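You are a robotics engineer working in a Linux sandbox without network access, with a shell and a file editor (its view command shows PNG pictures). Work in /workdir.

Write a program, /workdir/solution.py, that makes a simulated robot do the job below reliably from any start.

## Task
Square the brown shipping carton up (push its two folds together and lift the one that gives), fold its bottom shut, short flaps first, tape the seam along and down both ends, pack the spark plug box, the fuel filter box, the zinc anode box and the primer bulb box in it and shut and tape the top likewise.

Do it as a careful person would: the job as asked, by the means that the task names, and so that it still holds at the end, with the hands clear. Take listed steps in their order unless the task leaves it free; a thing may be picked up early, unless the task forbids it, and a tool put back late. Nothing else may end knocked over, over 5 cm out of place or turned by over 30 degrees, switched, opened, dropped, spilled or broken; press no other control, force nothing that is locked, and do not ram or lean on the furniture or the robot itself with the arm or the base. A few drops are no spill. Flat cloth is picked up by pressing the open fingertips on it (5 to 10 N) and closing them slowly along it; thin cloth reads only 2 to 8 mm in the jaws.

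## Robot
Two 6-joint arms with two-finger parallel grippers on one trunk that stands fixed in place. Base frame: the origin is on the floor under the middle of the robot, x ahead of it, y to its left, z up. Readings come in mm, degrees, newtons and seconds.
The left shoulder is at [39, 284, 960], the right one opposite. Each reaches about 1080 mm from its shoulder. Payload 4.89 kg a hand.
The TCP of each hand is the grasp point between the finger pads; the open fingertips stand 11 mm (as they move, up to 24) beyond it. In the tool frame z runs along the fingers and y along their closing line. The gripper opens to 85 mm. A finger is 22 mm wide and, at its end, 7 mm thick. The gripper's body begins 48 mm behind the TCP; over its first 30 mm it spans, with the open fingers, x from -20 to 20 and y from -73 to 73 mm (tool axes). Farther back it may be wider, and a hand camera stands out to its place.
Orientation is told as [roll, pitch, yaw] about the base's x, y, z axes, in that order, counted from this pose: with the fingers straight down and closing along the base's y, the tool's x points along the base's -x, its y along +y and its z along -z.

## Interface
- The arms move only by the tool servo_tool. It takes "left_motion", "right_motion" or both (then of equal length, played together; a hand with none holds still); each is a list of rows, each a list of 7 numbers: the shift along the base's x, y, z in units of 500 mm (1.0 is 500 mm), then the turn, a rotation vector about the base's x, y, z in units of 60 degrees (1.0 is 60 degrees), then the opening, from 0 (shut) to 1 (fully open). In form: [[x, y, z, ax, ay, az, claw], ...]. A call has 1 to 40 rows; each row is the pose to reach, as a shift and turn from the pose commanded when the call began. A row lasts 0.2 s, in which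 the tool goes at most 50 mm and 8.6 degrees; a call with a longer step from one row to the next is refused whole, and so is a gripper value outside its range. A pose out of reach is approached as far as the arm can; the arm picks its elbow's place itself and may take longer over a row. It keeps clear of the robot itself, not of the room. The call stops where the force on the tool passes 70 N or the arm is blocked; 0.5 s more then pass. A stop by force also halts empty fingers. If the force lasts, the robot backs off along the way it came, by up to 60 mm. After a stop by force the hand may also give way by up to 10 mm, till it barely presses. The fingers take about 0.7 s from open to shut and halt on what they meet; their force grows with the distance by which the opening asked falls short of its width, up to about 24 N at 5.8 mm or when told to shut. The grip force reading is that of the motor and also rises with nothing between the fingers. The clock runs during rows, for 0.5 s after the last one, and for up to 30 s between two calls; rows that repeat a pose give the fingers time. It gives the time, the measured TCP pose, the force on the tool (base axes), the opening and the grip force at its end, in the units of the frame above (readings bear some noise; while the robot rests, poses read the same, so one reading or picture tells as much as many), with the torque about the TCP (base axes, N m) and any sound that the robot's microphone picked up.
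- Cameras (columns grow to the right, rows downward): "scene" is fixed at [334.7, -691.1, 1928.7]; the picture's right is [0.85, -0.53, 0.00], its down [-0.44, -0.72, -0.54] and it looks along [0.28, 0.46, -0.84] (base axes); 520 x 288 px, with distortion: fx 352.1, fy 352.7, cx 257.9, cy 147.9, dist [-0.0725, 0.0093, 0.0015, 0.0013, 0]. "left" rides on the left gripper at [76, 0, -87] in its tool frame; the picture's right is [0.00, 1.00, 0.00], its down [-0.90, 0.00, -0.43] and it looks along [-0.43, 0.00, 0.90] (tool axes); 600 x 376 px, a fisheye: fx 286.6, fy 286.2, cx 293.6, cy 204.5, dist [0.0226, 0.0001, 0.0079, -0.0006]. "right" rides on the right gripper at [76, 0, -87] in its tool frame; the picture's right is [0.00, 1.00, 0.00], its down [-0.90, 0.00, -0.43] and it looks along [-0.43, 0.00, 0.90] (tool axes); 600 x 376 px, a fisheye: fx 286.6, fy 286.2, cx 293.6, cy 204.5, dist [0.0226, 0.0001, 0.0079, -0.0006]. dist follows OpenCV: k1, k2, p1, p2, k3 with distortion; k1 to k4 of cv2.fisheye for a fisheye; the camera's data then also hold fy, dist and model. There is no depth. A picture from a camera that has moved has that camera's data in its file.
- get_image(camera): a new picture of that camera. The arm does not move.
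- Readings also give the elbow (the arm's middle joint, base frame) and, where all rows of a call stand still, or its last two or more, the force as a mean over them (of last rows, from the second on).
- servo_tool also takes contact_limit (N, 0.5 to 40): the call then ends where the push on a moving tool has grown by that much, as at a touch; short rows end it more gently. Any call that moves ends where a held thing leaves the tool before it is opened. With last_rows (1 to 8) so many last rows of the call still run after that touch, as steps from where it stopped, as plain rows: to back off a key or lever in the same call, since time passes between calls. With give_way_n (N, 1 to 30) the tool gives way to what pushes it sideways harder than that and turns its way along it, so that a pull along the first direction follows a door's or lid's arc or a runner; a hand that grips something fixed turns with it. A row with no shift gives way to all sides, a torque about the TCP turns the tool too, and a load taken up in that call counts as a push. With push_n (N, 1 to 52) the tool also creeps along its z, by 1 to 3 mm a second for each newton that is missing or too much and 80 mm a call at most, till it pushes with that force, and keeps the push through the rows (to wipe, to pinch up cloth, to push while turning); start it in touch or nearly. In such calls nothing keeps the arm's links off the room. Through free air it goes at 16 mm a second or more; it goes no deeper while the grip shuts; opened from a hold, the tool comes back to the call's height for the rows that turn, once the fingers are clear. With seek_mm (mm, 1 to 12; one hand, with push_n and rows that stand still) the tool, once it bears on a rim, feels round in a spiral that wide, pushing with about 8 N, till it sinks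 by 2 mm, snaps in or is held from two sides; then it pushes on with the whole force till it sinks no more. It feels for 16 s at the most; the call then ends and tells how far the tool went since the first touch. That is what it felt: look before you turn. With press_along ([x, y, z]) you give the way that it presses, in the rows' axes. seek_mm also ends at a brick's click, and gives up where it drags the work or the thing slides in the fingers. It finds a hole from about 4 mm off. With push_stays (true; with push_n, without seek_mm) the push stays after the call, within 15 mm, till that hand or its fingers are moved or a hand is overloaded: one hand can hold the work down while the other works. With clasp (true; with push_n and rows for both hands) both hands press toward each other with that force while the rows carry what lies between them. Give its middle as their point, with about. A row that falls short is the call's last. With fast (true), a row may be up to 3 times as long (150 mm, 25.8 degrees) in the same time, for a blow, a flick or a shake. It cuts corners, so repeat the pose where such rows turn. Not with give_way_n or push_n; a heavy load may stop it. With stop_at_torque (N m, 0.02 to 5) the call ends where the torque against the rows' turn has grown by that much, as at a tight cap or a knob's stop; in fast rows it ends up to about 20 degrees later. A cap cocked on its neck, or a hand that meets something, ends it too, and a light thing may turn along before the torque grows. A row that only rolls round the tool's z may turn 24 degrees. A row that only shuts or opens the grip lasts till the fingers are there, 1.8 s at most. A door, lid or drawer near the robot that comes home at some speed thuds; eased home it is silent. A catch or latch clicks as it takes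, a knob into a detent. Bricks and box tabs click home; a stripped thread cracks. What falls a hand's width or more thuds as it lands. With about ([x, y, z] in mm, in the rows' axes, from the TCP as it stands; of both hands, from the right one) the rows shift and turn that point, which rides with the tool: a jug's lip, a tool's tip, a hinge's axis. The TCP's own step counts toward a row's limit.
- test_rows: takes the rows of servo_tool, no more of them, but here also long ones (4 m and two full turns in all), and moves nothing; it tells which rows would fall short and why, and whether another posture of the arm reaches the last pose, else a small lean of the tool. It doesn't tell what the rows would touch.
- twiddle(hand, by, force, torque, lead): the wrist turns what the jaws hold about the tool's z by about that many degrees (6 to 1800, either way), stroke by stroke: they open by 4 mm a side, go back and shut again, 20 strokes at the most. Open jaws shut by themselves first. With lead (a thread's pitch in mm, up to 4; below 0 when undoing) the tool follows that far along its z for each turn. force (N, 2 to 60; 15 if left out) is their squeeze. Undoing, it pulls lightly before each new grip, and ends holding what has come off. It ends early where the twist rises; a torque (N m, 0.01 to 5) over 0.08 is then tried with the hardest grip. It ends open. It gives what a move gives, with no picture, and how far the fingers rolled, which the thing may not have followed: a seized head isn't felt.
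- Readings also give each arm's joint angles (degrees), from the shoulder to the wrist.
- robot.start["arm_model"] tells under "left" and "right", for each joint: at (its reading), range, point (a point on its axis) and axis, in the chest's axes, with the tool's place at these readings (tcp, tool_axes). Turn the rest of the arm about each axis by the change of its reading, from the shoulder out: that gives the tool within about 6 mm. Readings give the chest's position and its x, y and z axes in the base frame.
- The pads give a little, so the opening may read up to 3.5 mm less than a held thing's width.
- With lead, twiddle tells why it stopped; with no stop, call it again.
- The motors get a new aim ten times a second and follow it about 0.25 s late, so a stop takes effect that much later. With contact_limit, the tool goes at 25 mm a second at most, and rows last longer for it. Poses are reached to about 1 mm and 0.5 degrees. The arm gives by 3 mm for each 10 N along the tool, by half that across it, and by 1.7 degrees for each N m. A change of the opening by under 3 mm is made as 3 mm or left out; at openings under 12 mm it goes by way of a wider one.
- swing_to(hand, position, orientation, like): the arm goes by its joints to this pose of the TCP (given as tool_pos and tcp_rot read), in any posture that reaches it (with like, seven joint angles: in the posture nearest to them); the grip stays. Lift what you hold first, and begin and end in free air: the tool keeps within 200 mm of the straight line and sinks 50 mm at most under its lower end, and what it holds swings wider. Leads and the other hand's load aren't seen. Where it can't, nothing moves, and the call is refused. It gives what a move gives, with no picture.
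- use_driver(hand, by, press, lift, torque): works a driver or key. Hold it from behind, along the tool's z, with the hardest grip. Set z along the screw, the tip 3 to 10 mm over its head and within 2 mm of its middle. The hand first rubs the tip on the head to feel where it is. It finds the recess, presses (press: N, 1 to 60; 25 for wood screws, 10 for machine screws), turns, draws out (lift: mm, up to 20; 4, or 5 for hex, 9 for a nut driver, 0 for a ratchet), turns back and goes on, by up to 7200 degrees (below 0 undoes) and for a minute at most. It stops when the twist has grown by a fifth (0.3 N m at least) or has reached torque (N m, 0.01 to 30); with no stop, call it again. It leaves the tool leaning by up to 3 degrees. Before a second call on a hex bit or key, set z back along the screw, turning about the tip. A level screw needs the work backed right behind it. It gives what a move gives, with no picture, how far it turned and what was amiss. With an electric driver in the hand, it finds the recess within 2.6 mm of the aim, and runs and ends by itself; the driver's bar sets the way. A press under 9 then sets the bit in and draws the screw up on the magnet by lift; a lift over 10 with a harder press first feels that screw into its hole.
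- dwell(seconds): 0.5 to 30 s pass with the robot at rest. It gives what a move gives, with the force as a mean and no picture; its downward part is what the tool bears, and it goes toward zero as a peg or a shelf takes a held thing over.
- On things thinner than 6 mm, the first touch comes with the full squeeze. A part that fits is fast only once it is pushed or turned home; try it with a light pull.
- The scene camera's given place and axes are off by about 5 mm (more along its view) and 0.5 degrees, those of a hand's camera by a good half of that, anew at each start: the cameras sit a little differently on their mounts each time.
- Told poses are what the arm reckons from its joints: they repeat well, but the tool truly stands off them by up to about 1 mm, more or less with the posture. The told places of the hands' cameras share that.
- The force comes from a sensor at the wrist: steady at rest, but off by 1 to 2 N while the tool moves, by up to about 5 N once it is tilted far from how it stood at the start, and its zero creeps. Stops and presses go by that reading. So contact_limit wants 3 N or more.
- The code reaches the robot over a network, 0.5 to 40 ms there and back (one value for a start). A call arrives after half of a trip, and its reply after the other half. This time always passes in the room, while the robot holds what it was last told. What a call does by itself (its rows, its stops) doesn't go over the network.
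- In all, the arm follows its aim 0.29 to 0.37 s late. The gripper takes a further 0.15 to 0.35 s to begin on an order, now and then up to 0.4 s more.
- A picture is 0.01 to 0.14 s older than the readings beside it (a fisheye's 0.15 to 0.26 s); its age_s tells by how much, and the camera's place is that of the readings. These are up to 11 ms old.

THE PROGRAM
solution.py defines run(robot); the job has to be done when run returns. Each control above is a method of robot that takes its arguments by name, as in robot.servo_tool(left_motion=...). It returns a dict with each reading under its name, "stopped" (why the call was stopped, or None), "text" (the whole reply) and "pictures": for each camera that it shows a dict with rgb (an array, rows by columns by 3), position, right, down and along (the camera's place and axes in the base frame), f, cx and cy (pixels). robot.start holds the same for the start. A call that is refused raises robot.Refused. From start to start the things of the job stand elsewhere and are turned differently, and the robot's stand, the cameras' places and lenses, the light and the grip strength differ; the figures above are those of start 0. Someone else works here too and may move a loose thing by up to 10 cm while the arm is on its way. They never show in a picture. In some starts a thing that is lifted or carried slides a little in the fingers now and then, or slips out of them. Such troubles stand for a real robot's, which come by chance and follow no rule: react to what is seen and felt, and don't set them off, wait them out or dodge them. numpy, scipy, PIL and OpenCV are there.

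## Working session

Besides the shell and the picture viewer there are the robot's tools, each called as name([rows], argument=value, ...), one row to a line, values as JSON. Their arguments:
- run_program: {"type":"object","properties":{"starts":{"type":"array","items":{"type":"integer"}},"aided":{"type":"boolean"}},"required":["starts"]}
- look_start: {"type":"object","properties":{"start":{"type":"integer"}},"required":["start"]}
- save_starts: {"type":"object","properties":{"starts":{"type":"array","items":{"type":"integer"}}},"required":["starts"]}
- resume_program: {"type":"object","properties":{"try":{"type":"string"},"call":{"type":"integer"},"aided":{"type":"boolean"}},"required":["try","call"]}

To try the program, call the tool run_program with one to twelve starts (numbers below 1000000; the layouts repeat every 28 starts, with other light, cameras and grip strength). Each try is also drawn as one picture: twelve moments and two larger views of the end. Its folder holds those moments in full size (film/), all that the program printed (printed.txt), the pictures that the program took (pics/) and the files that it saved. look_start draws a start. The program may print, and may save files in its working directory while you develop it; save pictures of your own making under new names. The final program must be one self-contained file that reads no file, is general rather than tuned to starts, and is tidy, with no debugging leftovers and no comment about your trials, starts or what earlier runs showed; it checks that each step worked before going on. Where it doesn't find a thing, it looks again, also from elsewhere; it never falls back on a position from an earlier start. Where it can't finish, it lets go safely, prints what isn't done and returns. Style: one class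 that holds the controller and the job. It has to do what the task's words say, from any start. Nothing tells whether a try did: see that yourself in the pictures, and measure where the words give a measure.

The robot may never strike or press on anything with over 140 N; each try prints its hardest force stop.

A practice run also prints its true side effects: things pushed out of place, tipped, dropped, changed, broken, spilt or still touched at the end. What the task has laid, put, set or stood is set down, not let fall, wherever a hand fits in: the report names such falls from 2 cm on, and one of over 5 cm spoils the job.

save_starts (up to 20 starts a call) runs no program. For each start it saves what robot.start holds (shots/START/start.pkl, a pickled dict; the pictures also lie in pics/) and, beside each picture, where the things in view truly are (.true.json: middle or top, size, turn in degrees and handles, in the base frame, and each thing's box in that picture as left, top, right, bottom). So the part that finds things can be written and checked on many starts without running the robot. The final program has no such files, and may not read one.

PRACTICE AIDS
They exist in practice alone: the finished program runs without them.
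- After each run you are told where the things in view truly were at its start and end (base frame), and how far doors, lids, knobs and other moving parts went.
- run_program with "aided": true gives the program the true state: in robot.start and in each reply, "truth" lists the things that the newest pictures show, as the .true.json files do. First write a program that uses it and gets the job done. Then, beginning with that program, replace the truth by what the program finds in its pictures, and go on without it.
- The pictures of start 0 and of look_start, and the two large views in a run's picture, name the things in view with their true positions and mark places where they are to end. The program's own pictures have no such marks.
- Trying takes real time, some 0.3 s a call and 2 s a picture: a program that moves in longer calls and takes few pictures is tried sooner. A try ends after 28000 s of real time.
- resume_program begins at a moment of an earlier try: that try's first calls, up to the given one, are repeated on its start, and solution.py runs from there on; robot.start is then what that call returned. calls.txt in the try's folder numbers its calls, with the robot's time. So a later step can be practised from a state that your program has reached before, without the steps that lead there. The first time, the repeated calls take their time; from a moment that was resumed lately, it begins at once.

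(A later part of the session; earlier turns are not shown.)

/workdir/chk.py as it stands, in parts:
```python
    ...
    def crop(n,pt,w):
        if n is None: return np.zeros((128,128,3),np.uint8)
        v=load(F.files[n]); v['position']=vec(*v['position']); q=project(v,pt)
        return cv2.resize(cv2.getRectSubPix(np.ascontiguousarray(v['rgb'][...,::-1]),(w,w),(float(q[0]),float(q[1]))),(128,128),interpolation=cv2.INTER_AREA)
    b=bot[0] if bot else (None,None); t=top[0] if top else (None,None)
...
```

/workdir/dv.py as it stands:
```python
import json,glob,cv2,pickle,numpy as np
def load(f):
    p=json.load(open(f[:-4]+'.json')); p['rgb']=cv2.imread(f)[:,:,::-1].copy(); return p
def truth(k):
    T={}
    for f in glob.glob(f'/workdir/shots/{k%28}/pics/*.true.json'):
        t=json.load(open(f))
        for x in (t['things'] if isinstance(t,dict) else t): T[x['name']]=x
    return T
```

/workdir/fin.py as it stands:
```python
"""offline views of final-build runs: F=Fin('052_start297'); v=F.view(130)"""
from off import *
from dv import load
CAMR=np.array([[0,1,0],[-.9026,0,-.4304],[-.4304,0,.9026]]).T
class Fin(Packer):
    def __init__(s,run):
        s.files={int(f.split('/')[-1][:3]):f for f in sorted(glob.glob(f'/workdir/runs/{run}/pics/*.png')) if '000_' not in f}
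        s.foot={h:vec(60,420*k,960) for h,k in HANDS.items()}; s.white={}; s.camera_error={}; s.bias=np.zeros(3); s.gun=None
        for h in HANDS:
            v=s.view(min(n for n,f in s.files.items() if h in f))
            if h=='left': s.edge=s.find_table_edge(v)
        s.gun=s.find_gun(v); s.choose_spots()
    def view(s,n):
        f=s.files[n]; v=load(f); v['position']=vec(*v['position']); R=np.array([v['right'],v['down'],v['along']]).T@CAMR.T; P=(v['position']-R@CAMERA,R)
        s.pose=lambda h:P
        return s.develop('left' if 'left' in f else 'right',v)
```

run_program(starts=[455,456,457,459,460,461,462,463,464,465,466,467])

```text
start 455: the program ran to its end; ended at 859 s after 363 calls; force stops 0; side effects: none; picture: runs/068_start455/film.png
truly, at the start (base frame, mm): brown shipping carton middle [775.0, -195.0, 742.0], turned -90.0 degrees; spark plug box middle [712.0, 152.0, 754.0], turned -5.0 degrees; brown shipping carton inside top [730.0, -195.0, 818.0], turned -90.0 degrees; fuel filter box middle [946.0, 28.0, 760.0], turned -82.0 degrees; zinc anode box middle [862.0, 147.0, 755.0], turned -146.0 degrees; primer bulb box middle [820.0, -14.0, 761.0], turned -118.0 degrees; brown shipping carton back bottom flap middle [686.0, -345.0, 751.0], turned to 0.0 degrees (shut 90.0, open 0.0); brown shipping carton right bottom flap middle [690.0, -380.0, 744.0], turned to -0.0 degrees (shut 90.0, open 0.0); brown shipping carton right wall middle [775.0, -380.0, 744.0], turned to 2.0 degrees (shut 90.0, open 0.0); brown shipping carton back wall middle [775.0, -345.0, 751.0], turned to 178.0 degrees (shut 90.0, open 0.0); red tape gun middle [794.0, -606.0, 769.0], turned 10.0 degrees; brown shipping carton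 front bottom flap middle [686.0, -195.0, 742.0], turned to 0.0 degrees (shut 90.0, open 0.0); brown shipping carton back top flap middle [864.0, -345.0, 751.0], turned to 0.0 degrees (shut 90.0, open 0.0); brown shipping carton left bottom flap middle [690.0, -160.0, 748.0], turned to 0.0 degrees (shut 90.0, open 0.0); brown shipping carton left wall middle [775.0, -160.0, 748.0], turned to 2.0 degrees (shut 90.0, open 0.0)
truly, at the end (base frame, mm): brown shipping carton middle [779.0, -61.0, 792.0], turned -46.0 degrees; brown shipping carton back top flap middle [698.0, -143.0, 843.0], turned to 90.0 degrees (shut 90.0, open 0.0); brown shipping carton right top flap middle [776.0, -168.0, 839.0], turned to 89.8 degrees (shut 90.0, open 0.0)
truly, parts that move: brown shipping carton back bottom flap turns from 90 (shut) to 0 (open) degrees: 0 at the start, 0 to 90.3 on the way, 90 at the end; brown shipping carton right bottom flap turns from 90 (shut) to 0 (open) degrees: -0 at the start, -0.1 to 93.3 on the way, 89.7 at the end; brown shipping carton right wall turns from 90 (shut) to 0 (open) degrees: 2 at the start, 2 to 135 on the way, 89.1 at the end; brown shipping carton back wall turns from 90 (shut) to 0 (open) degrees: 178 at the start, 45 to 178 on the way, 90.9 at the end; brown shipping carton front bottom flap turns from 90 (shut) to 0 (open) degrees: 0 at the start, 0 to 90.3 on the way, 90 at the end; brown shipping carton back top flap turns from 90 (shut) to 0 (open) degrees: 0 at the start, -2.4 to 90.3 on the way, 90 at the end; brown shipping carton left bottom flap turns from 90 (shut) to 0 (open) degrees: 0 at the start, 0 to 93.3 on the way, 89.7 at the end; brown shipping carton left wall turns from 90 (shut) to 0 (open) degrees: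 2 at the start, 2 to 135 on the way, 89.1 at the end
The carton is packed and taped.

start 456: the program ran to its end; ended at 890 s after 380 calls; force stops 0; side effects: none; picture: runs/068_start456/film.png
truly, at the start (base frame, mm): brown shipping carton middle [771.0, -197.0, 742.0], turned -76.0 degrees; spark plug box middle [647.0, -5.0, 754.0], turned 112.0 degrees; brown shipping carton inside top [728.0, -208.0, 818.0], turned -76.0 degrees; fuel filter box middle [660.0, 210.0, 760.0], turned 116.0 degrees; zinc anode box middle [790.0, -8.0, 755.0], turned 70.0 degrees; primer bulb box middle [923.0, 48.0, 761.0], turned 93.0 degrees; brown shipping carton back bottom flap middle [721.0, -364.0, 751.0], turned to 0.0 degrees (shut 90.0, open 0.0); brown shipping carton front bottom flap middle [685.0, -218.0, 742.0], turned to 0.0 degrees (shut 90.0, open 0.0); brown shipping carton left bottom flap middle [680.0, -183.0, 748.0], turned to 0.0 degrees (shut 90.0, open 0.0); brown shipping carton back wall middle [808.0, -342.0, 751.0], turned to 178.0 degrees (shut 90.0, open 0.0); brown shipping carton left wall middle [763.0, -163.0, 748.0], turned to 2.0 degrees (shut 90.0, open 0.0); red tape gun middle [810.0, -563.0, 769.0], turned 22.0 degrees; brown shipping carton back top flap middle [894.0, -321.0, 751.0], turned to 0.0 degrees (shut 90.0, open 0.0); brown shipping carton front top flap middle [857.0, -175.0, 742.0], turned to 0.0 degrees (shut 90.0, open 0.0); brown shipping carton left top flap middle [845.0, -142.0, 748.0], turned to 0.0 degrees (shut 90.0, open 0.0)
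truly, at the end (base frame, mm): brown shipping carton middle [779.0, -59.0, 792.0], turned -46.0 degrees; brown shipping carton back top flap middle [697.0, -140.0, 843.0], turned to 89.8 degrees (shut 90.0, open 0.0); brown shipping carton right top flap middle [776.0, -166.0, 839.0], turned to 89.7 degrees (shut 90.0, open 0.0)
truly, parts that move: brown shipping carton back bottom flap turns from 90 (shut) to 0 (open) degrees: 0 at the start, -0.3 to 90.3 on the way, 90 at the end; brown shipping carton front bottom flap turns from 90 (shut) to 0 (open) degrees: 0 at the start, 0 to 90.1 on the way, 90 at the end; brown shipping carton left bottom flap turns from 90 (shut) to 0 (open) degrees: 0 at the start, 0 to 93.3 on the way, 89.7 at the end; brown shipping carton back wall turns from 90 (shut) to 0 (open) degrees: 178 at the start, 45 to 178 on the way, 90.5 at the end; brown shipping carton left wall turns from 90 (shut) to 0 (open) degrees: 2 at the start, 2 to 135 on the way, 89.5 at the end; brown shipping carton back top flap turns from 90 (shut) to 0 (open) degrees: 0 at the start, -1.8 to 90.1 on the way, 89.8 at the end; brown shipping carton front top flap turns from 90 (shut) to 0 (open) degrees: 0 at the start, -0.1 to 90.3 on the way, 90 at the end; brown shipping carton left top flap turns from 90 (shut) to 0 (open) degrees: 0 at the start, 0 to 90 on the way, 89.7 at the end
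Trouble while trying to shut and tape the top: stopped in row 5 (right hand): the held thing left the tool; the commanded pose is now the measured one
The carton is packed and taped.

start 457: the program ran to its end; ended at 925 s after 391 calls; force stops 0; side effects: none; picture: runs/068_start457/film.png
truly, at the start (base frame, mm): brown shipping carton middle [883.0, -220.0, 742.0], turned -79.0 degrees; spark plug box middle [797.0, -5.0, 754.0], turned -101.0 degrees; brown shipping carton inside top [839.0, -229.0, 818.0], turned -79.0 degrees; fuel filter box middle [828.0, 83.0, 760.0], turned -179.0 degrees; zinc anode box middle [914.0, 2.0, 755.0], turned -65.0 degrees; primer bulb box middle [1014.0, 162.0, 761.0], turned 103.0 degrees; brown shipping carton front bottom flap middle [796.0, -237.0, 742.0], turned to 0.0 degrees (shut 90.0, open 0.0); brown shipping carton back bottom flap middle [824.0, -384.0, 751.0], turned to 0.0 degrees (shut 90.0, open 0.0); brown shipping carton left bottom flap middle [793.0, -202.0, 748.0], turned to 0.0 degrees (shut 90.0, open 0.0); brown shipping carton right bottom flap middle [834.0, -418.0, 744.0], turned to -0.0 degrees (shut 90.0, open 0.0); brown shipping carton back wall middle [911.0, -367.0, 751.0], turned to 178.0 degrees (shut 90.0, open 0.0); brown shipping carton left wall middle [876.0, -186.0, 748.0], turned to 2.0 degrees (shut 90.0, open 0.0); brown shipping carton right wall middle [918.0, -402.0, 744.0], turned to 2.0 degrees (shut 90.0, open 0.0)
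truly, at the end (base frame, mm): brown shipping carton middle [855.0, -57.0, 792.0], turned -46.0 degrees
truly, parts that move: brown shipping carton front bottom flap turns from 90 (shut) to 0 (open) degrees: 0 at the start, -0.1 to 90.3 on the way, 90 at the end; brown shipping carton back bottom flap turns from 90 (shut) to 0 (open) degrees: 0 at the start, -0.1 to 90.3 on the way, 90 at the end; brown shipping carton left bottom flap turns from 90 (shut) to 0 (open) degrees: 0 at the start, 0 to 93.8 on the way, 89.7 at the end; brown shipping carton right bottom flap turns from 90 (shut) to 0 (open) degrees: -0 at the start, -0 to 94.5 on the way, 89.7 at the end; brown shipping carton back wall turns from 90 (shut) to 0 (open) degrees: 178 at the start, 45 to 178 on the way, 91.8 at the end; brown shipping carton left wall turns from 90 (shut) to 0 (open) degrees: 2 at the start, 2 to 135 on the way, 88.2 at the end; brown shipping carton right wall turns from 90 (shut) to 0 (open) degrees: 2 at the start, 2 to 135 on the way, 88.2 at the end; brown shipping carton left top flap turns from 90 (shut) to 0 (open) degrees: 0 at the start, 0 to 90 on the way, 89.7 at the end
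The carton is packed and taped.

start 459: the program ran to its end; ended at 838 s after 345 calls; force stops 0; side effects: none; picture: runs/068_start459/film.png
truly, at the start (base frame, mm): brown shipping carton middle [825.0, -45.0, 742.0], turned -90.0 degrees; spark plug box middle [794.0, 121.0, 754.0], turned 87.0 degrees; brown shipping carton inside top [780.0, -45.0, 818.0], turned -90.0 degrees; fuel filter box middle [978.0, 171.0, 760.0], turned -100.0 degrees; zinc anode box middle [868.0, 328.0, 755.0], turned -104.0 degrees; primer bulb box middle [730.0, 368.0, 761.0], turned -177.0 degrees; brown shipping carton back bottom flap middle [736.0, -195.0, 751.0], turned to 0.0 degrees (shut 90.0, open 0.0); brown shipping carton front bottom flap middle [736.0, -45.0, 742.0], turned to 0.0 degrees (shut 90.0, open 0.0); brown shipping carton left bottom flap middle [740.0, -10.0, 748.0], turned to 0.0 degrees (shut 90.0, open 0.0); brown shipping carton back wall middle [825.0, -195.0, 751.0], turned to 178.0 degrees (shut 90.0, open 0.0); brown shipping carton left wall middle [825.0, -10.0, 748.0], turned to 2.0 degrees (shut 90.0, open 0.0); brown shipping carton right wall middle [825.0, -231.0, 744.0], turned to 2.0 degrees (shut 90.0, open 0.0); brown shipping carton left top flap middle [910.0, -10.0, 748.0], turned to 0.0 degrees (shut 90.0, open 0.0)
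truly, at the end (base frame, mm): brown shipping carton middle [778.0, -59.0, 792.0], turned -45.0 degrees; brown shipping carton back top flap middle [698.0, -142.0, 843.0], turned to 89.8 degrees (shut 90.0, open 0.0); brown shipping carton right top flap middle [776.0, -167.0, 839.0], turned to 89.7 degrees (shut 90.0, open 0.0)
truly, parts that move: brown shipping carton back bottom flap turns from 90 (shut) to 0 (open) degrees: 0 at the start, -0.1 to 90.3 on the way, 90 at the end; brown shipping carton front bottom flap turns from 90 (shut) to 0 (open) degrees: 0 at the start, 0 to 90.1 on the way, 90 at the end; brown shipping carton left bottom flap turns from 90 (shut) to 0 (open) degrees: 0 at the start, 0 to 93.8 on the way, 89.7 at the end; brown shipping carton back wall turns from 90 (shut) to 0 (open) degrees: 178 at the start, 45 to 178 on the way, 90.6 at the end; brown shipping carton left wall turns from 90 (shut) to 0 (open) degrees: 2 at the start, 2 to 135 on the way, 89.4 at the end; brown shipping carton right wall turns from 90 (shut) to 0 (open) degrees: 2 at the start, 2 to 135 on the way, 89.4 at the end; brown shipping carton left top flap turns from 90 (shut) to 0 (open) degrees: 0 at the start, 0 to 94.6 on the way, 89.7 at the end; brown shipping carton front top flap turns from 90 (shut) to 0 (open) degrees: 0 at the start, 0 to 90.3 on the way, 90 at the end
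The carton is packed and taped.

start 460: the program ran to its end; ended at 885 s after 379 calls; force stops 0; side effects: none; picture: runs/068_start460/film.png
truly, at the start (base frame, mm): brown shipping carton middle [851.0, -170.0, 742.0], turned -85.0 degrees; spark plug box middle [721.0, 14.0, 754.0], turned 172.0 degrees; brown shipping carton inside top [807.0, -175.0, 818.0], turned -85.0 degrees; fuel filter box middle [833.0, 143.0, 760.0], turned -58.0 degrees; zinc anode box middle [829.0, 1.0, 755.0], turned -101.0 degrees; primer bulb box middle [995.0, 79.0, 761.0], turned 158.0 degrees; brown shipping carton back bottom flap middle [777.0, -328.0, 751.0], turned to 0.0 degrees (shut 90.0, open 0.0); brown shipping carton front bottom flap middle [763.0, -179.0, 742.0], turned to 0.0 degrees (shut 90.0, open 0.0); brown shipping carton back wall middle [866.0, -320.0, 751.0], turned to 178.0 degrees (shut 90.0, open 0.0); brown shipping carton left bottom flap middle [764.0, -143.0, 748.0], turned to 0.0 degrees (shut 90.0, open 0.0); red tape gun middle [851.0, -554.0, 769.0], turned 21.0 degrees; brown shipping carton left wall middle [848.0, -135.0, 748.0], turned to 2.0 degrees (shut 90.0, open 0.0); brown shipping carton back top flap middle [954.0, -311.0, 751.0], turned to 0.0 degrees (shut 90.0, open 0.0)
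truly, at the end (base frame, mm): brown shipping carton middle [777.0, -58.0, 792.0], turned -45.0 degrees; brown shipping carton back top flap middle [697.0, -141.0, 843.0], turned to 90.0 degrees (shut 90.0, open 0.0); brown shipping carton right top flap middle [775.0, -165.0, 839.0], turned to 89.8 degrees (shut 90.0, open 0.0)
truly, parts that move: brown shipping carton back bottom flap turns from 90 (shut) to 0 (open) degrees: 0 at the start, -0.1 to 90.3 on the way, 90 at the end; brown shipping carton front bottom flap turns from 90 (shut) to 0 (open) degrees: 0 at the start, -0.1 to 90.3 on the way, 90 at the end; brown shipping carton back wall turns from 90 (shut) to 0 (open) degrees: 178 at the start, 45 to 178 on the way, 90.8 at the end; brown shipping carton left bottom flap turns from 90 (shut) to 0 (open) degrees: 0 at the start, 0 to 93.3 on the way, 89.7 at the end; brown shipping carton left wall turns from 90 (shut) to 0 (open) degrees: 2 at the start, 2 to 135 on the way, 89.2 at the end; brown shipping carton back top flap turns from 90 (shut) to 0 (open) degrees: 0 at the start, -1 to 90.3 on the way, 90 at the end; brown shipping carton left top flap turns from 90 (shut) to 0 (open) degrees: 0 at the start, 0 to 90 on the way, 89.8 at the end; brown shipping carton front top flap turns from 90 (shut) to 0 (open) degrees: 0 at the start, -0.2 to 90.3 on the way, 90.1 at the end
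The carton is packed and taped.

start 461: the program ran to its end; ended at 939 s after 411 calls; force stops 0; side effects: none; picture: runs/068_start461/film.png
truly, at the start (base frame, mm): brown shipping carton middle [734.0, -246.0, 742.0], turned -65.0 degrees; spark plug box middle [702.0, -21.0, 754.0], turned -59.0 degrees; brown shipping carton inside top [694.0, -265.0, 818.0], turned -65.0 degrees; fuel filter box middle [831.0, 96.0, 760.0], turned -53.0 degrees; zinc anode box middle [950.0, 33.0, 755.0], turned 73.0 degrees; primer bulb box middle [654.0, 147.0, 761.0], turned 57.0 degrees; brown shipping carton left bottom flap middle [643.0, -250.0, 748.0], turned to 0.0 degrees (shut 90.0, open 0.0); brown shipping carton front bottom flap middle [654.0, -284.0, 742.0], turned to 0.0 degrees (shut 90.0, open 0.0); brown shipping carton left wall middle [720.0, -214.0, 748.0], turned to 2.0 degrees (shut 90.0, open 0.0); brown shipping carton back bottom flap middle [717.0, -420.0, 751.0], turned to 0.0 degrees (shut 90.0, open 0.0); brown shipping carton back wall middle [798.0, -382.0, 751.0], turned to 178.0 degrees (shut 90.0, open 0.0); brown shipping carton left top flap middle [797.0, -179.0, 748.0], turned to 0.0 degrees (shut 90.0, open 0.0); brown shipping carton front top flap middle [815.0, -209.0, 742.0], turned to 0.0 degrees (shut 90.0, open 0.0); brown shipping carton back top flap middle [878.0, -345.0, 751.0], turned to 0.0 degrees (shut 90.0, open 0.0)
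truly, at the end (base frame, mm): brown shipping carton middle [780.0, -59.0, 792.0], turned -45.0 degrees; brown shipping carton back top flap middle [699.0, -142.0, 843.0], turned to 89.9 degrees (shut 90.0, open 0.0); brown shipping carton right top flap middle [778.0, -167.0, 839.0], turned to 89.7 degrees (shut 90.0, open 0.0)
truly, parts that move: brown shipping carton left bottom flap turns from 90 (shut) to 0 (open) degrees: 0 at the start, 0 to 94.1 on the way, 89.7 at the end; brown shipping carton front bottom flap turns from 90 (shut) to 0 (open) degrees: 0 at the start, 0 to 90.3 on the way, 90 at the end; brown shipping carton left wall turns from 90 (shut) to 0 (open) degrees: 2 at the start, 2 to 135 on the way, 89.2 at the end; brown shipping carton back bottom flap turns from 90 (shut) to 0 (open) degrees: 0 at the start, 0 to 90.3 on the way, 90 at the end; brown shipping carton back wall turns from 90 (shut) to 0 (open) degrees: 178 at the start, 45 to 178 on the way, 90.8 at the end; brown shipping carton left top flap turns from 90 (shut) to 0 (open) degrees: 0 at the start, 0 to 91.7 on the way, 89.7 at the end; brown shipping carton front top flap turns from 90 (shut) to 0 (open) degrees: 0 at the start, 0 to 90.3 on the way, 90 at the end; brown shipping carton back top flap turns from 90 (shut) to 0 (open) degrees: 0 at the start, -2.3 to 90.2 on the way, 89.9 at the end
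Trouble while trying to pack the spark plug box: stopped in row 6 (left hand): the held thing left the tool; the commanded pose is now the measured one
Trouble while trying to shut and tape the top: stopped in row 5 (right hand): the held thing left the tool; the commanded pose is now the measured one
The carton is packed and taped.

start 462: the program ran to its end; ended at 968 s after 416 calls; force stops 0; side effects: none; picture: runs/068_start462/film.png
truly, at the start (base frame, mm): brown shipping carton middle [747.0, -220.0, 742.0], turned -80.0 degrees; spark plug box middle [707.0, -7.0, 754.0], turned 90.0 degrees; brown shipping carton inside top [703.0, -228.0, 818.0], turned -80.0 degrees; fuel filter box middle [880.0, 154.0, 760.0], turned 121.0 degrees; zinc anode box middle [739.0, 198.0, 755.0], turned -43.0 degrees; primer bulb box middle [869.0, 12.0, 761.0], turned 12.0 degrees; brown shipping carton back bottom flap middle [686.0, -383.0, 751.0], turned to 0.0 degrees (shut 90.0, open 0.0); brown shipping carton back wall middle [774.0, -368.0, 751.0], turned to 178.0 degrees (shut 90.0, open 0.0); brown shipping carton front bottom flap middle [660.0, -236.0, 742.0], turned to 0.0 degrees (shut 90.0, open 0.0); brown shipping carton left bottom flap middle [657.0, -201.0, 748.0], turned to 0.0 degrees (shut 90.0, open 0.0); brown shipping carton left wall middle [741.0, -186.0, 748.0], turned to 2.0 degrees (shut 90.0, open 0.0); brown shipping carton back top flap middle [861.0, -352.0, 751.0], turned to 0.0 degrees (shut 90.0, open 0.0); brown shipping carton front top flap middle [834.0, -204.0, 742.0], turned to 0.0 degrees (shut 90.0, open 0.0); brown shipping carton left top flap middle [824.0, -171.0, 748.0], turned to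 0.0 degrees (shut 90.0, open 0.0); red tape gun middle [862.0, -639.0, 769.0], turned 12.0 degrees
truly, at the end (base frame, mm): brown shipping carton middle [779.0, -60.0, 792.0], turned -45.0 degrees; brown shipping carton back top flap middle [698.0, -141.0, 843.0], turned to 90.0 degrees (shut 90.0, open 0.0); brown shipping carton right top flap middle [777.0, -166.0, 839.0], turned to 89.8 degrees (shut 90.0, open 0.0)
truly, parts that move: brown shipping carton back bottom flap turns from 90 (shut) to 0 (open) degrees: 0 at the start, -0.3 to 90.3 on the way, 90 at the end; brown shipping carton back wall turns from 90 (shut) to 0 (open) degrees: 178 at the start, 45 to 178 on the way, 90.5 at the end; brown shipping carton front bottom flap turns from 90 (shut) to 0 (open) degrees: 0 at the start, 0 to 90.2 on the way, 90 at the end; brown shipping carton left bottom flap turns from 90 (shut) to 0 (open) degrees: 0 at the start, 0 to 93.4 on the way, 89.7 at the end; brown shipping carton left wall turns from 90 (shut) to 0 (open) degrees: 2 at the start, 2 to 135 on the way, 89.5 at the end; brown shipping carton back top flap turns from 90 (shut) to 0 (open) degrees: 0 at the start, -2.2 to 90.3 on the way, 90 at the end; brown shipping carton front top flap turns from 90 (shut) to 0 (open) degrees: 0 at the start, 0 to 90.3 on the way, 90.1 at the end; brown shipping carton left top flap turns from 90 (shut) to 0 (open) degrees: 0 at the start, 0 to 92.1 on the way, 89.8 at the end
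Trouble while trying to shut and tape the bottom: stopped in row 27 (right hand): the held thing left the tool; the commanded pose is now the measured one
The carton is packed and taped.

start 463: the program ran to its end; ended at 923 s after 397 calls; force stops 0; side effects: none; picture: runs/068_start463/film.png
truly, at the start (base frame, mm): brown shipping carton middle [825.0, -95.0, 742.0], turned -90.0 degrees; spark plug box middle [670.0, 137.0, 754.0], turned -101.0 degrees; brown shipping carton inside top [780.0, -95.0, 818.0], turned -90.0 degrees; fuel filter box middle [805.0, 282.0, 760.0], turned 24.0 degrees; zinc anode box middle [763.0, 166.0, 755.0], turned 162.0 degrees; primer bulb box middle [932.0, 124.0, 761.0], turned -7.0 degrees; brown shipping carton back bottom flap middle [736.0, -245.0, 751.0], turned to 0.0 degrees (shut 90.0, open 0.0); brown shipping carton back wall middle [825.0, -245.0, 751.0], turned to 178.0 degrees (shut 90.0, open 0.0); brown shipping carton front bottom flap middle [736.0, -95.0, 742.0], turned to 0.0 degrees (shut 90.0, open 0.0); brown shipping carton left bottom flap middle [740.0, -60.0, 748.0], turned to 0.0 degrees (shut 90.0, open 0.0); brown shipping carton back top flap middle [914.0, -245.0, 751.0], turned to 0.0 degrees (shut 90.0, open 0.0); red tape gun middle [844.0, -506.0, 769.0], turned 10.0 degrees; brown shipping carton left wall middle [825.0, -60.0, 748.0], turned to 2.0 degrees (shut 90.0, open 0.0); brown shipping carton front top flap middle [914.0, -95.0, 742.0], turned to 0.0 degrees (shut 90.0, open 0.0); brown shipping carton left top flap middle [910.0, -60.0, 748.0], turned to 0.0 degrees (shut 90.0, open 0.0)
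truly, at the end (base frame, mm): brown shipping carton middle [778.0, -60.0, 792.0], turned -46.0 degrees; brown shipping carton back top flap middle [698.0, -142.0, 843.0], turned to 89.7 degrees (shut 90.0, open 0.0); brown shipping carton right top flap middle [775.0, -168.0, 839.0], turned to 89.7 degrees (shut 90.0, open 0.0)
truly, parts that move: brown shipping carton back bottom flap turns from 90 (shut) to 0 (open) degrees: 0 at the start, -0.2 to 90.3 on the way, 90 at the end; brown shipping carton back wall turns from 90 (shut) to 0 (open) degrees: 178 at the start, 45 to 178 on the way, 91 at the end; brown shipping carton front bottom flap turns from 90 (shut) to 0 (open) degrees: 0 at the start, 0 to 90.1 on the way, 90 at the end; brown shipping carton left bottom flap turns from 90 (shut) to 0 (open) degrees: 0 at the start, 0 to 93.1 on the way, 89.7 at the end; brown shipping carton back top flap turns from 90 (shut) to 0 (open) degrees: 0 at the start, -1.9 to 90.1 on the way, 89.7 at the end; brown shipping carton left wall turns from 90 (shut) to 0 (open) degrees: 2 at the start, 2 to 135 on the way, 89 at the end; brown shipping carton front top flap turns from 90 (shut) to 0 (open) degrees: 0 at the start, -0.1 to 90.3 on the way, 89.9 at the end; brown shipping carton left top flap turns from 90 (shut) to 0 (open) degrees: 0 at the start, 0 to 92.7 on the way, 89.7 at the end
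Trouble while trying to make room for the carton: stopped in row 6 (left hand): the held thing left the tool; the commanded pose is now the measured one
Trouble while trying to make room for the carton: stopped in row 4 (left hand): the held thing left the tool; the commanded pose is now the measured one
Trouble while trying to shut and tape the top: stopped in row 6 (right hand): the held thing left the tool; the commanded pose is now the measured one
The carton is packed and taped.

start 464: the program ran to its end; ended at 901 s after 376 calls; force stops 0; side effects: none; picture: runs/068_start464/film.png
truly, at the start (base frame, mm): brown shipping carton middle [810.0, -209.0, 742.0], turned -65.0 degrees; spark plug box middle [850.0, 27.0, 754.0], turned -81.0 degrees; brown shipping carton inside top [770.0, -228.0, 818.0], turned -65.0 degrees; fuel filter box middle [938.0, 126.0, 760.0], turned 119.0 degrees; zinc anode box middle [718.0, 159.0, 755.0], turned 52.0 degrees; primer bulb box middle [684.0, -8.0, 761.0], turned 56.0 degrees; brown shipping carton back bottom flap middle [794.0, -383.0, 751.0], turned to 0.0 degrees (shut 90.0, open 0.0); brown shipping carton front bottom flap middle [730.0, -247.0, 742.0], turned to 0.0 degrees (shut 90.0, open 0.0); brown shipping carton left bottom flap middle [718.0, -214.0, 748.0], turned to 0.0 degrees (shut 90.0, open 0.0); brown shipping carton back wall middle [874.0, -345.0, 751.0], turned to 178.0 degrees (shut 90.0, open 0.0); brown shipping carton left wall middle [795.0, -177.0, 748.0], turned to 2.0 degrees (shut 90.0, open 0.0); brown shipping carton back top flap middle [954.0, -307.0, 751.0], turned to 0.0 degrees (shut 90.0, open 0.0); brown shipping carton front top flap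 middle [890.0, -171.0, 742.0], turned to 0.0 degrees (shut 90.0, open 0.0); brown shipping carton left top flap middle [872.0, -141.0, 748.0], turned to 0.0 degrees (shut 90.0, open 0.0); red tape gun middle [876.0, -628.0, 769.0], turned -1.0 degrees
truly, at the end (base frame, mm): brown shipping carton middle [778.0, -60.0, 792.0], turned -46.0 degrees; brown shipping carton back top flap middle [696.0, -142.0, 843.0], turned to 89.8 degrees (shut 90.0, open 0.0); brown shipping carton right top flap middle [775.0, -168.0, 839.0], turned to 89.7 degrees (shut 90.0, open 0.0)
truly, parts that move: brown shipping carton back bottom flap turns from 90 (shut) to 0 (open) degrees: 0 at the start, -0.5 to 90.3 on the way, 90 at the end; brown shipping carton front bottom flap turns from 90 (shut) to 0 (open) degrees: 0 at the start, 0 to 90.3 on the way, 90 at the end; brown shipping carton left bottom flap turns from 90 (shut) to 0 (open) degrees: 0 at the start, 0 to 93.7 on the way, 89.7 at the end; brown shipping carton back wall turns from 90 (shut) to 0 (open) degrees: 178 at the start, 45 to 178 on the way, 90.7 at the end; brown shipping carton left wall turns from 90 (shut) to 0 (open) degrees: 2 at the start, 2 to 135 on the way, 89.3 at the end; brown shipping carton back top flap turns from 90 (shut) to 0 (open) degrees: 0 at the start, -1.6 to 90.1 on the way, 89.8 at the end; brown shipping carton front top flap turns from 90 (shut) to 0 (open) degrees: 0 at the start, 0 to 90.3 on the way, 90 at the end; brown shipping carton left top flap turns from 90 (shut) to 0 (open) degrees: 0 at the start, 0 to 91.8 on the way, 89.7 at the end
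The carton is packed and taped.

start 465: the program ran to its end; ended at 891 s after 379 calls; force stops 0; side effects: none; picture: runs/068_start465/film.png
truly, at the start (base frame, mm): brown shipping carton middle [762.0, -69.0, 742.0], turned -84.0 degrees; spark plug box middle [705.0, 222.0, 754.0], turned 43.0 degrees; brown shipping carton inside top [718.0, -73.0, 818.0], turned -84.0 degrees; fuel filter box middle [877.0, 264.0, 760.0], turned 112.0 degrees; zinc anode box middle [843.0, 94.0, 755.0], turned 9.0 degrees; primer bulb box middle [976.0, 29.0, 761.0], turned -114.0 degrees; brown shipping carton back bottom flap middle [689.0, -227.0, 751.0], turned to 0.0 degrees (shut 90.0, open 0.0); brown shipping carton front bottom flap middle [674.0, -77.0, 742.0], turned to 0.0 degrees (shut 90.0, open 0.0); brown shipping carton back wall middle [777.0, -218.0, 751.0], turned to 178.0 degrees (shut 90.0, open 0.0); brown shipping carton left bottom flap middle [674.0, -42.0, 748.0], turned to 0.0 degrees (shut 90.0, open 0.0); brown shipping carton left wall middle [759.0, -34.0, 748.0], turned to 2.0 degrees (shut 90.0, open 0.0); brown shipping carton back top flap middle [866.0, -209.0, 751.0], turned to 0.0 degrees (shut 90.0, open 0.0); brown shipping carton front top flap middle [851.0, -60.0, 742.0], turned to 0.0 degrees (shut 90.0, open 0.0); brown shipping carton left top flap middle [843.0, -25.0, 748.0], turned to 0.0 degrees (shut 90.0, open 0.0)
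truly, at the end (base frame, mm): brown shipping carton middle [777.0, -57.0, 792.0], turned -45.0 degrees; brown shipping carton back top flap middle [696.0, -139.0, 843.0], turned to 89.9 degrees (shut 90.0, open 0.0); brown shipping carton right top flap middle [775.0, -164.0, 839.0], turned to 89.7 degrees (shut 90.0, open 0.0)
truly, parts that move: brown shipping carton back bottom flap turns from 90 (shut) to 0 (open) degrees: 0 at the start, -0.4 to 90.3 on the way, 90 at the end; brown shipping carton front bottom flap turns from 90 (shut) to 0 (open) degrees: 0 at the start, 0 to 90.3 on the way, 90 at the end; brown shipping carton back wall turns from 90 (shut) to 0 (open) degrees: 178 at the start, 45 to 178 on the way, 90.6 at the end; brown shipping carton left bottom flap turns from 90 (shut) to 0 (open) degrees: 0 at the start, 0 to 93.5 on the way, 89.7 at the end; brown shipping carton left wall turns from 90 (shut) to 0 (open) degrees: 2 at the start, 2 to 135 on the way, 89.4 at the end; brown shipping carton back top flap turns from 90 (shut) to 0 (open) degrees: 0 at the start, -1.3 to 90.1 on the way, 89.9 at the end; brown shipping carton front top flap turns from 90 (shut) to 0 (open) degrees: 0 at the start, -0.3 to 90.3 on the way, 90 at the end; brown shipping carton left top flap turns from 90 (shut) to 0 (open) degrees: 0 at the start, 0 to 90 on the way, 89.7 at the end
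Trouble while trying to shut and tape the top: stopped in row 6 (right hand): the held thing left the tool; the commanded pose is now the measured one
The carton is packed and taped.

start 466: the program ran to its end; ended at 907 s after 383 calls; force stops 0; side effects: none; picture: runs/068_start466/film.png
truly, at the start (base frame, mm): spark plug box middle [713.0, -44.0, 754.0], turned -87.0 degrees; brown shipping carton inside top [802.0, -191.0, 818.0], turned -85.0 degrees; fuel filter box middle [826.0, 313.0, 760.0], turned 26.0 degrees; zinc anode box middle [817.0, 153.0, 755.0], turned 30.0 degrees; primer bulb box middle [869.0, 35.0, 761.0], turned -142.0 degrees; brown shipping carton back bottom flap middle [771.0, -344.0, 751.0], turned to 0.0 degrees (shut 90.0, open 0.0); brown shipping carton back wall middle [860.0, -337.0, 751.0], turned to 178.0 degrees (shut 90.0, open 0.0); brown shipping carton front bottom flap middle [758.0, -195.0, 742.0], turned to 0.0 degrees (shut 90.0, open 0.0); brown shipping carton left bottom flap middle [759.0, -160.0, 748.0], turned to 0.0 degrees (shut 90.0, open 0.0); brown shipping carton back top flap middle [948.0, -329.0, 751.0], turned to 0.0 degrees (shut 90.0, open 0.0); brown shipping carton left wall middle [844.0, -152.0, 748.0], turned to 2.0 degrees (shut 90.0, open 0.0)
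truly, at the end (base frame, mm): brown shipping carton middle [813.0, -58.0, 792.0], turned -46.0 degrees; brown shipping carton back top flap middle [732.0, -141.0, 843.0], turned to 90.0 degrees (shut 90.0, open 0.0)
truly, parts that move: brown shipping carton back bottom flap turns from 90 (shut) to 0 (open) degrees: 0 at the start, -0.2 to 90.3 on the way, 90 at the end; brown shipping carton back wall turns from 90 (shut) to 0 (open) degrees: 178 at the start, 45 to 178 on the way, 91.2 at the end; brown shipping carton front bottom flap turns from 90 (shut) to 0 (open) degrees: 0 at the start, -0.1 to 90.1 on the way, 90 at the end; brown shipping carton left bottom flap turns from 90 (shut) to 0 (open) degrees: 0 at the start, 0 to 94 on the way, 89.7 at the end; brown shipping carton back top flap turns from 90 (shut) to 0 (open) degrees: 0 at the start, -1.5 to 90.3 on the way, 90 at the end; brown shipping carton left wall turns from 90 (shut) to 0 (open) degrees: 2 at the start, 2 to 135 on the way, 88.8 at the end; brown shipping carton left top flap turns from 90 (shut) to 0 (open) degrees: 0 at the start, 0 to 90 on the way, 89.8 at the end; brown shipping carton front top flap turns from 90 (shut) to 0 (open) degrees: 0 at the start, 0 to 90.3 on the way, 90.1 at the end
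Trouble while trying to shut and tape the bottom: stopped in row 15 (right hand): the held thing left the tool; the commanded pose is now the measured one
The carton is packed and taped.

start 467: the program ran to its end; ended at 851 s after 357 calls; force stops 0; side effects: none; picture: runs/068_start467/film.png
truly, at the start (base frame, mm): brown shipping carton middle [726.0, -182.0, 742.0], turned -93.0 degrees; spark plug box middle [713.0, 103.0, 754.0], turned -32.0 degrees; brown shipping carton inside top [681.0, -180.0, 818.0], turned -93.0 degrees; fuel filter box middle [685.0, 259.0, 760.0], turned 172.0 degrees; zinc anode box middle [789.0, 223.0, 755.0], turned 17.0 degrees; primer bulb box middle [861.0, 38.0, 761.0], turned -10.0 degrees; brown shipping carton back bottom flap middle [630.0, -328.0, 751.0], turned to 0.0 degrees (shut 90.0, open 0.0); brown shipping carton back wall middle [719.0, -332.0, 751.0], turned to 178.0 degrees (shut 90.0, open 0.0); brown shipping carton back top flap middle [808.0, -336.0, 751.0], turned to 0.0 degrees (shut 90.0, open 0.0); brown shipping carton front bottom flap middle [637.0, -178.0, 742.0], turned to 0.0 degrees (shut 90.0, open 0.0); red tape gun middle [760.0, -583.0, 769.0], turned 11.0 degrees; brown shipping carton left bottom flap middle [643.0, -143.0, 748.0], turned to 0.0 degrees (shut 90.0, open 0.0); brown shipping carton left wall middle [728.0, -147.0, 748.0], turned to 2.0 degrees (shut 90.0, open 0.0); brown shipping carton front top flap middle [815.0, -186.0, 742.0], turned to 0.0 degrees (shut 90.0, open 0.0); brown shipping carton left top flap middle [812.0, -151.0, 748.0], turned to 0.0 degrees (shut 90.0, open 0.0)
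truly, at the end (base frame, mm): brown shipping carton middle [778.0, -61.0, 792.0], turned -45.0 degrees; brown shipping carton back top flap middle [698.0, -144.0, 843.0], turned to 90.0 degrees (shut 90.0, open 0.0); brown shipping carton right top flap middle [776.0, -168.0, 839.0], turned to 89.8 degrees (shut 90.0, open 0.0)
truly, parts that move: brown shipping carton back bottom flap turns from 90 (shut) to 0 (open) degrees: 0 at the start, -0.2 to 90.3 on the way, 90 at the end; brown shipping carton back wall turns from 90 (shut) to 0 (open) degrees: 178 at the start, 45 to 178 on the way, 90.7 at the end; brown shipping carton back top flap turns from 90 (shut) to 0 (open) degrees: 0 at the start, -1.3 to 90.3 on the way, 90 at the end; brown shipping carton front bottom flap turns from 90 (shut) to 0 (open) degrees: 0 at the start, 0 to 90.3 on the way, 90 at the end; brown shipping carton left bottom flap turns from 90 (shut) to 0 (open) degrees: 0 at the start, 0 to 93.1 on the way, 89.7 at the end; brown shipping carton left wall turns from 90 (shut) to 0 (open) degrees: 2 at the start, 2 to 135 on the way, 89.3 at the end; brown shipping carton front top flap turns from 90 (shut) to 0 (open) degrees: 0 at the start, -0.2 to 90.3 on the way, 90.1 at the end; brown shipping carton left top flap turns from 90 (shut) to 0 (open) degrees: 0 at the start, 0 to 90 on the way, 89.8 at the end
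The carton is packed and taped.
```

```bash
cd /workdir && python3 chk.py 068; python3 leaf.py 068 2>/dev/null | cut -c1-80
```

```text
7 068_start455 [1159. -273.  -91.] 0.99 moved [-1. -0.  0.] 0.99
8 068_start456 [1253. -198.  -88.] 0.98 moved [-3.  1.  0.] 0.96
9 068_start457 [1265. -182.  -90.] 0.98 moved [-1.  0.  0.] 0.99
11 068_start459 [1211. -126.  -90.] 0.99 moved [ 0. -1.  0.] 0.99
12 068_start460 [1248. -210.  -96.] 0.99 moved [-3. -0.  0.] 0.99
13 068_start461 [1150. -211.  -82.] 0.98 moved [-3.  1.  0.] 0.98
14 068_start462 [1244. -338. -104.] 0.99 moved [-0.  1.  0.] 0.99
15 068_start463 [1213. -182.  -91.] 0.98 moved [1. 2. 0.] 0.96
16 068_start464 [1188. -260.  -82.] 0.98 moved [ 1. -1. -0.] 0.99
17 068_start465 [1211.  -95.  -90.] 0.99 moved [-1.  1.  0.] 0.98
18 068_start466 [1147. -151.  -76.] 0.98 moved [ 3. -0. -0.] 0.99
19 068_start467 [1079. -399.  -88.] 0.99 moved [ 1. -2. -0.] 0.97
```

View /workdir/o.png

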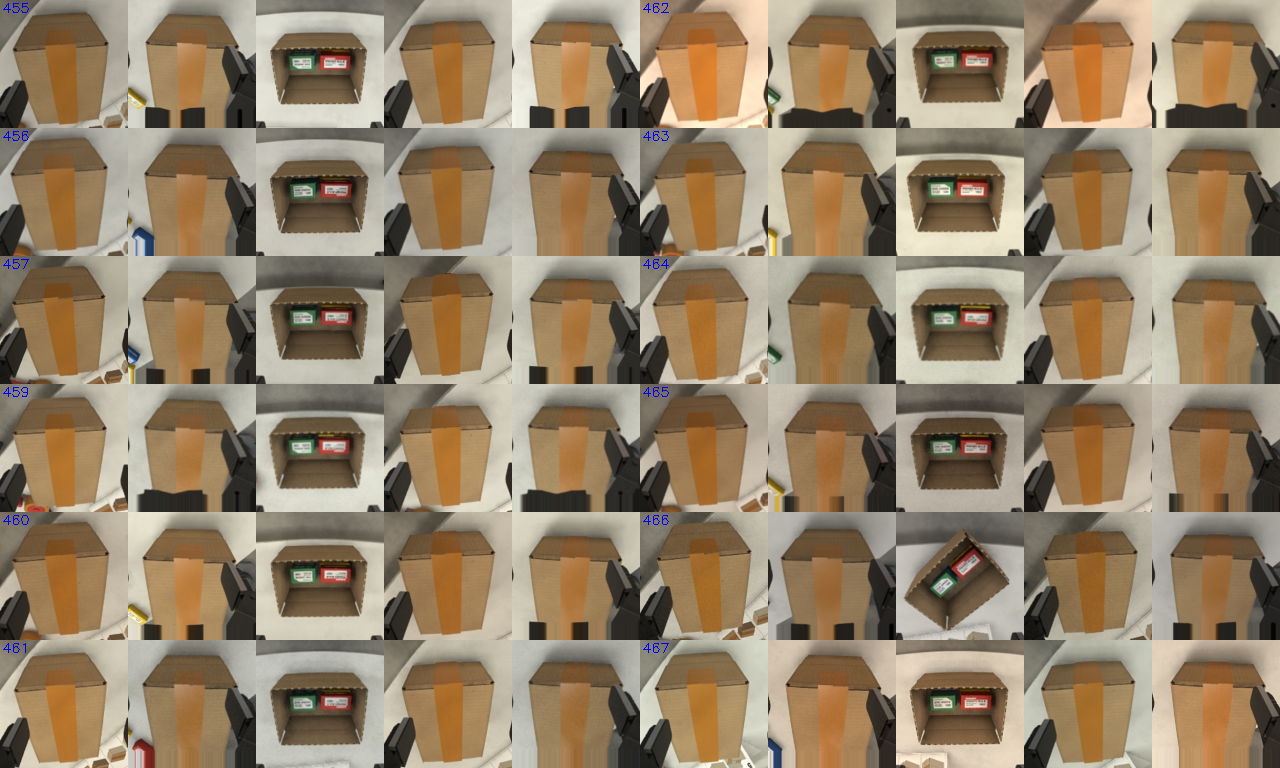

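```bash
cd /workdir && sed -e "s/(128,128/(400,400/g; s/(128,128,3)/(400,400,3)/; s/INTER_AREA/INTER_CUBIC/; s/^rows+=.*/r=rows[0]; cv2.imwrite('o.png',np.vstack([r[:,:800],r[:,1200:]]))/; /^cv2.imwrite('o.png',np.hstack/d" chk.py > chk1.py && python3 chk1.py 068_start457
```

```text
(no output)
```

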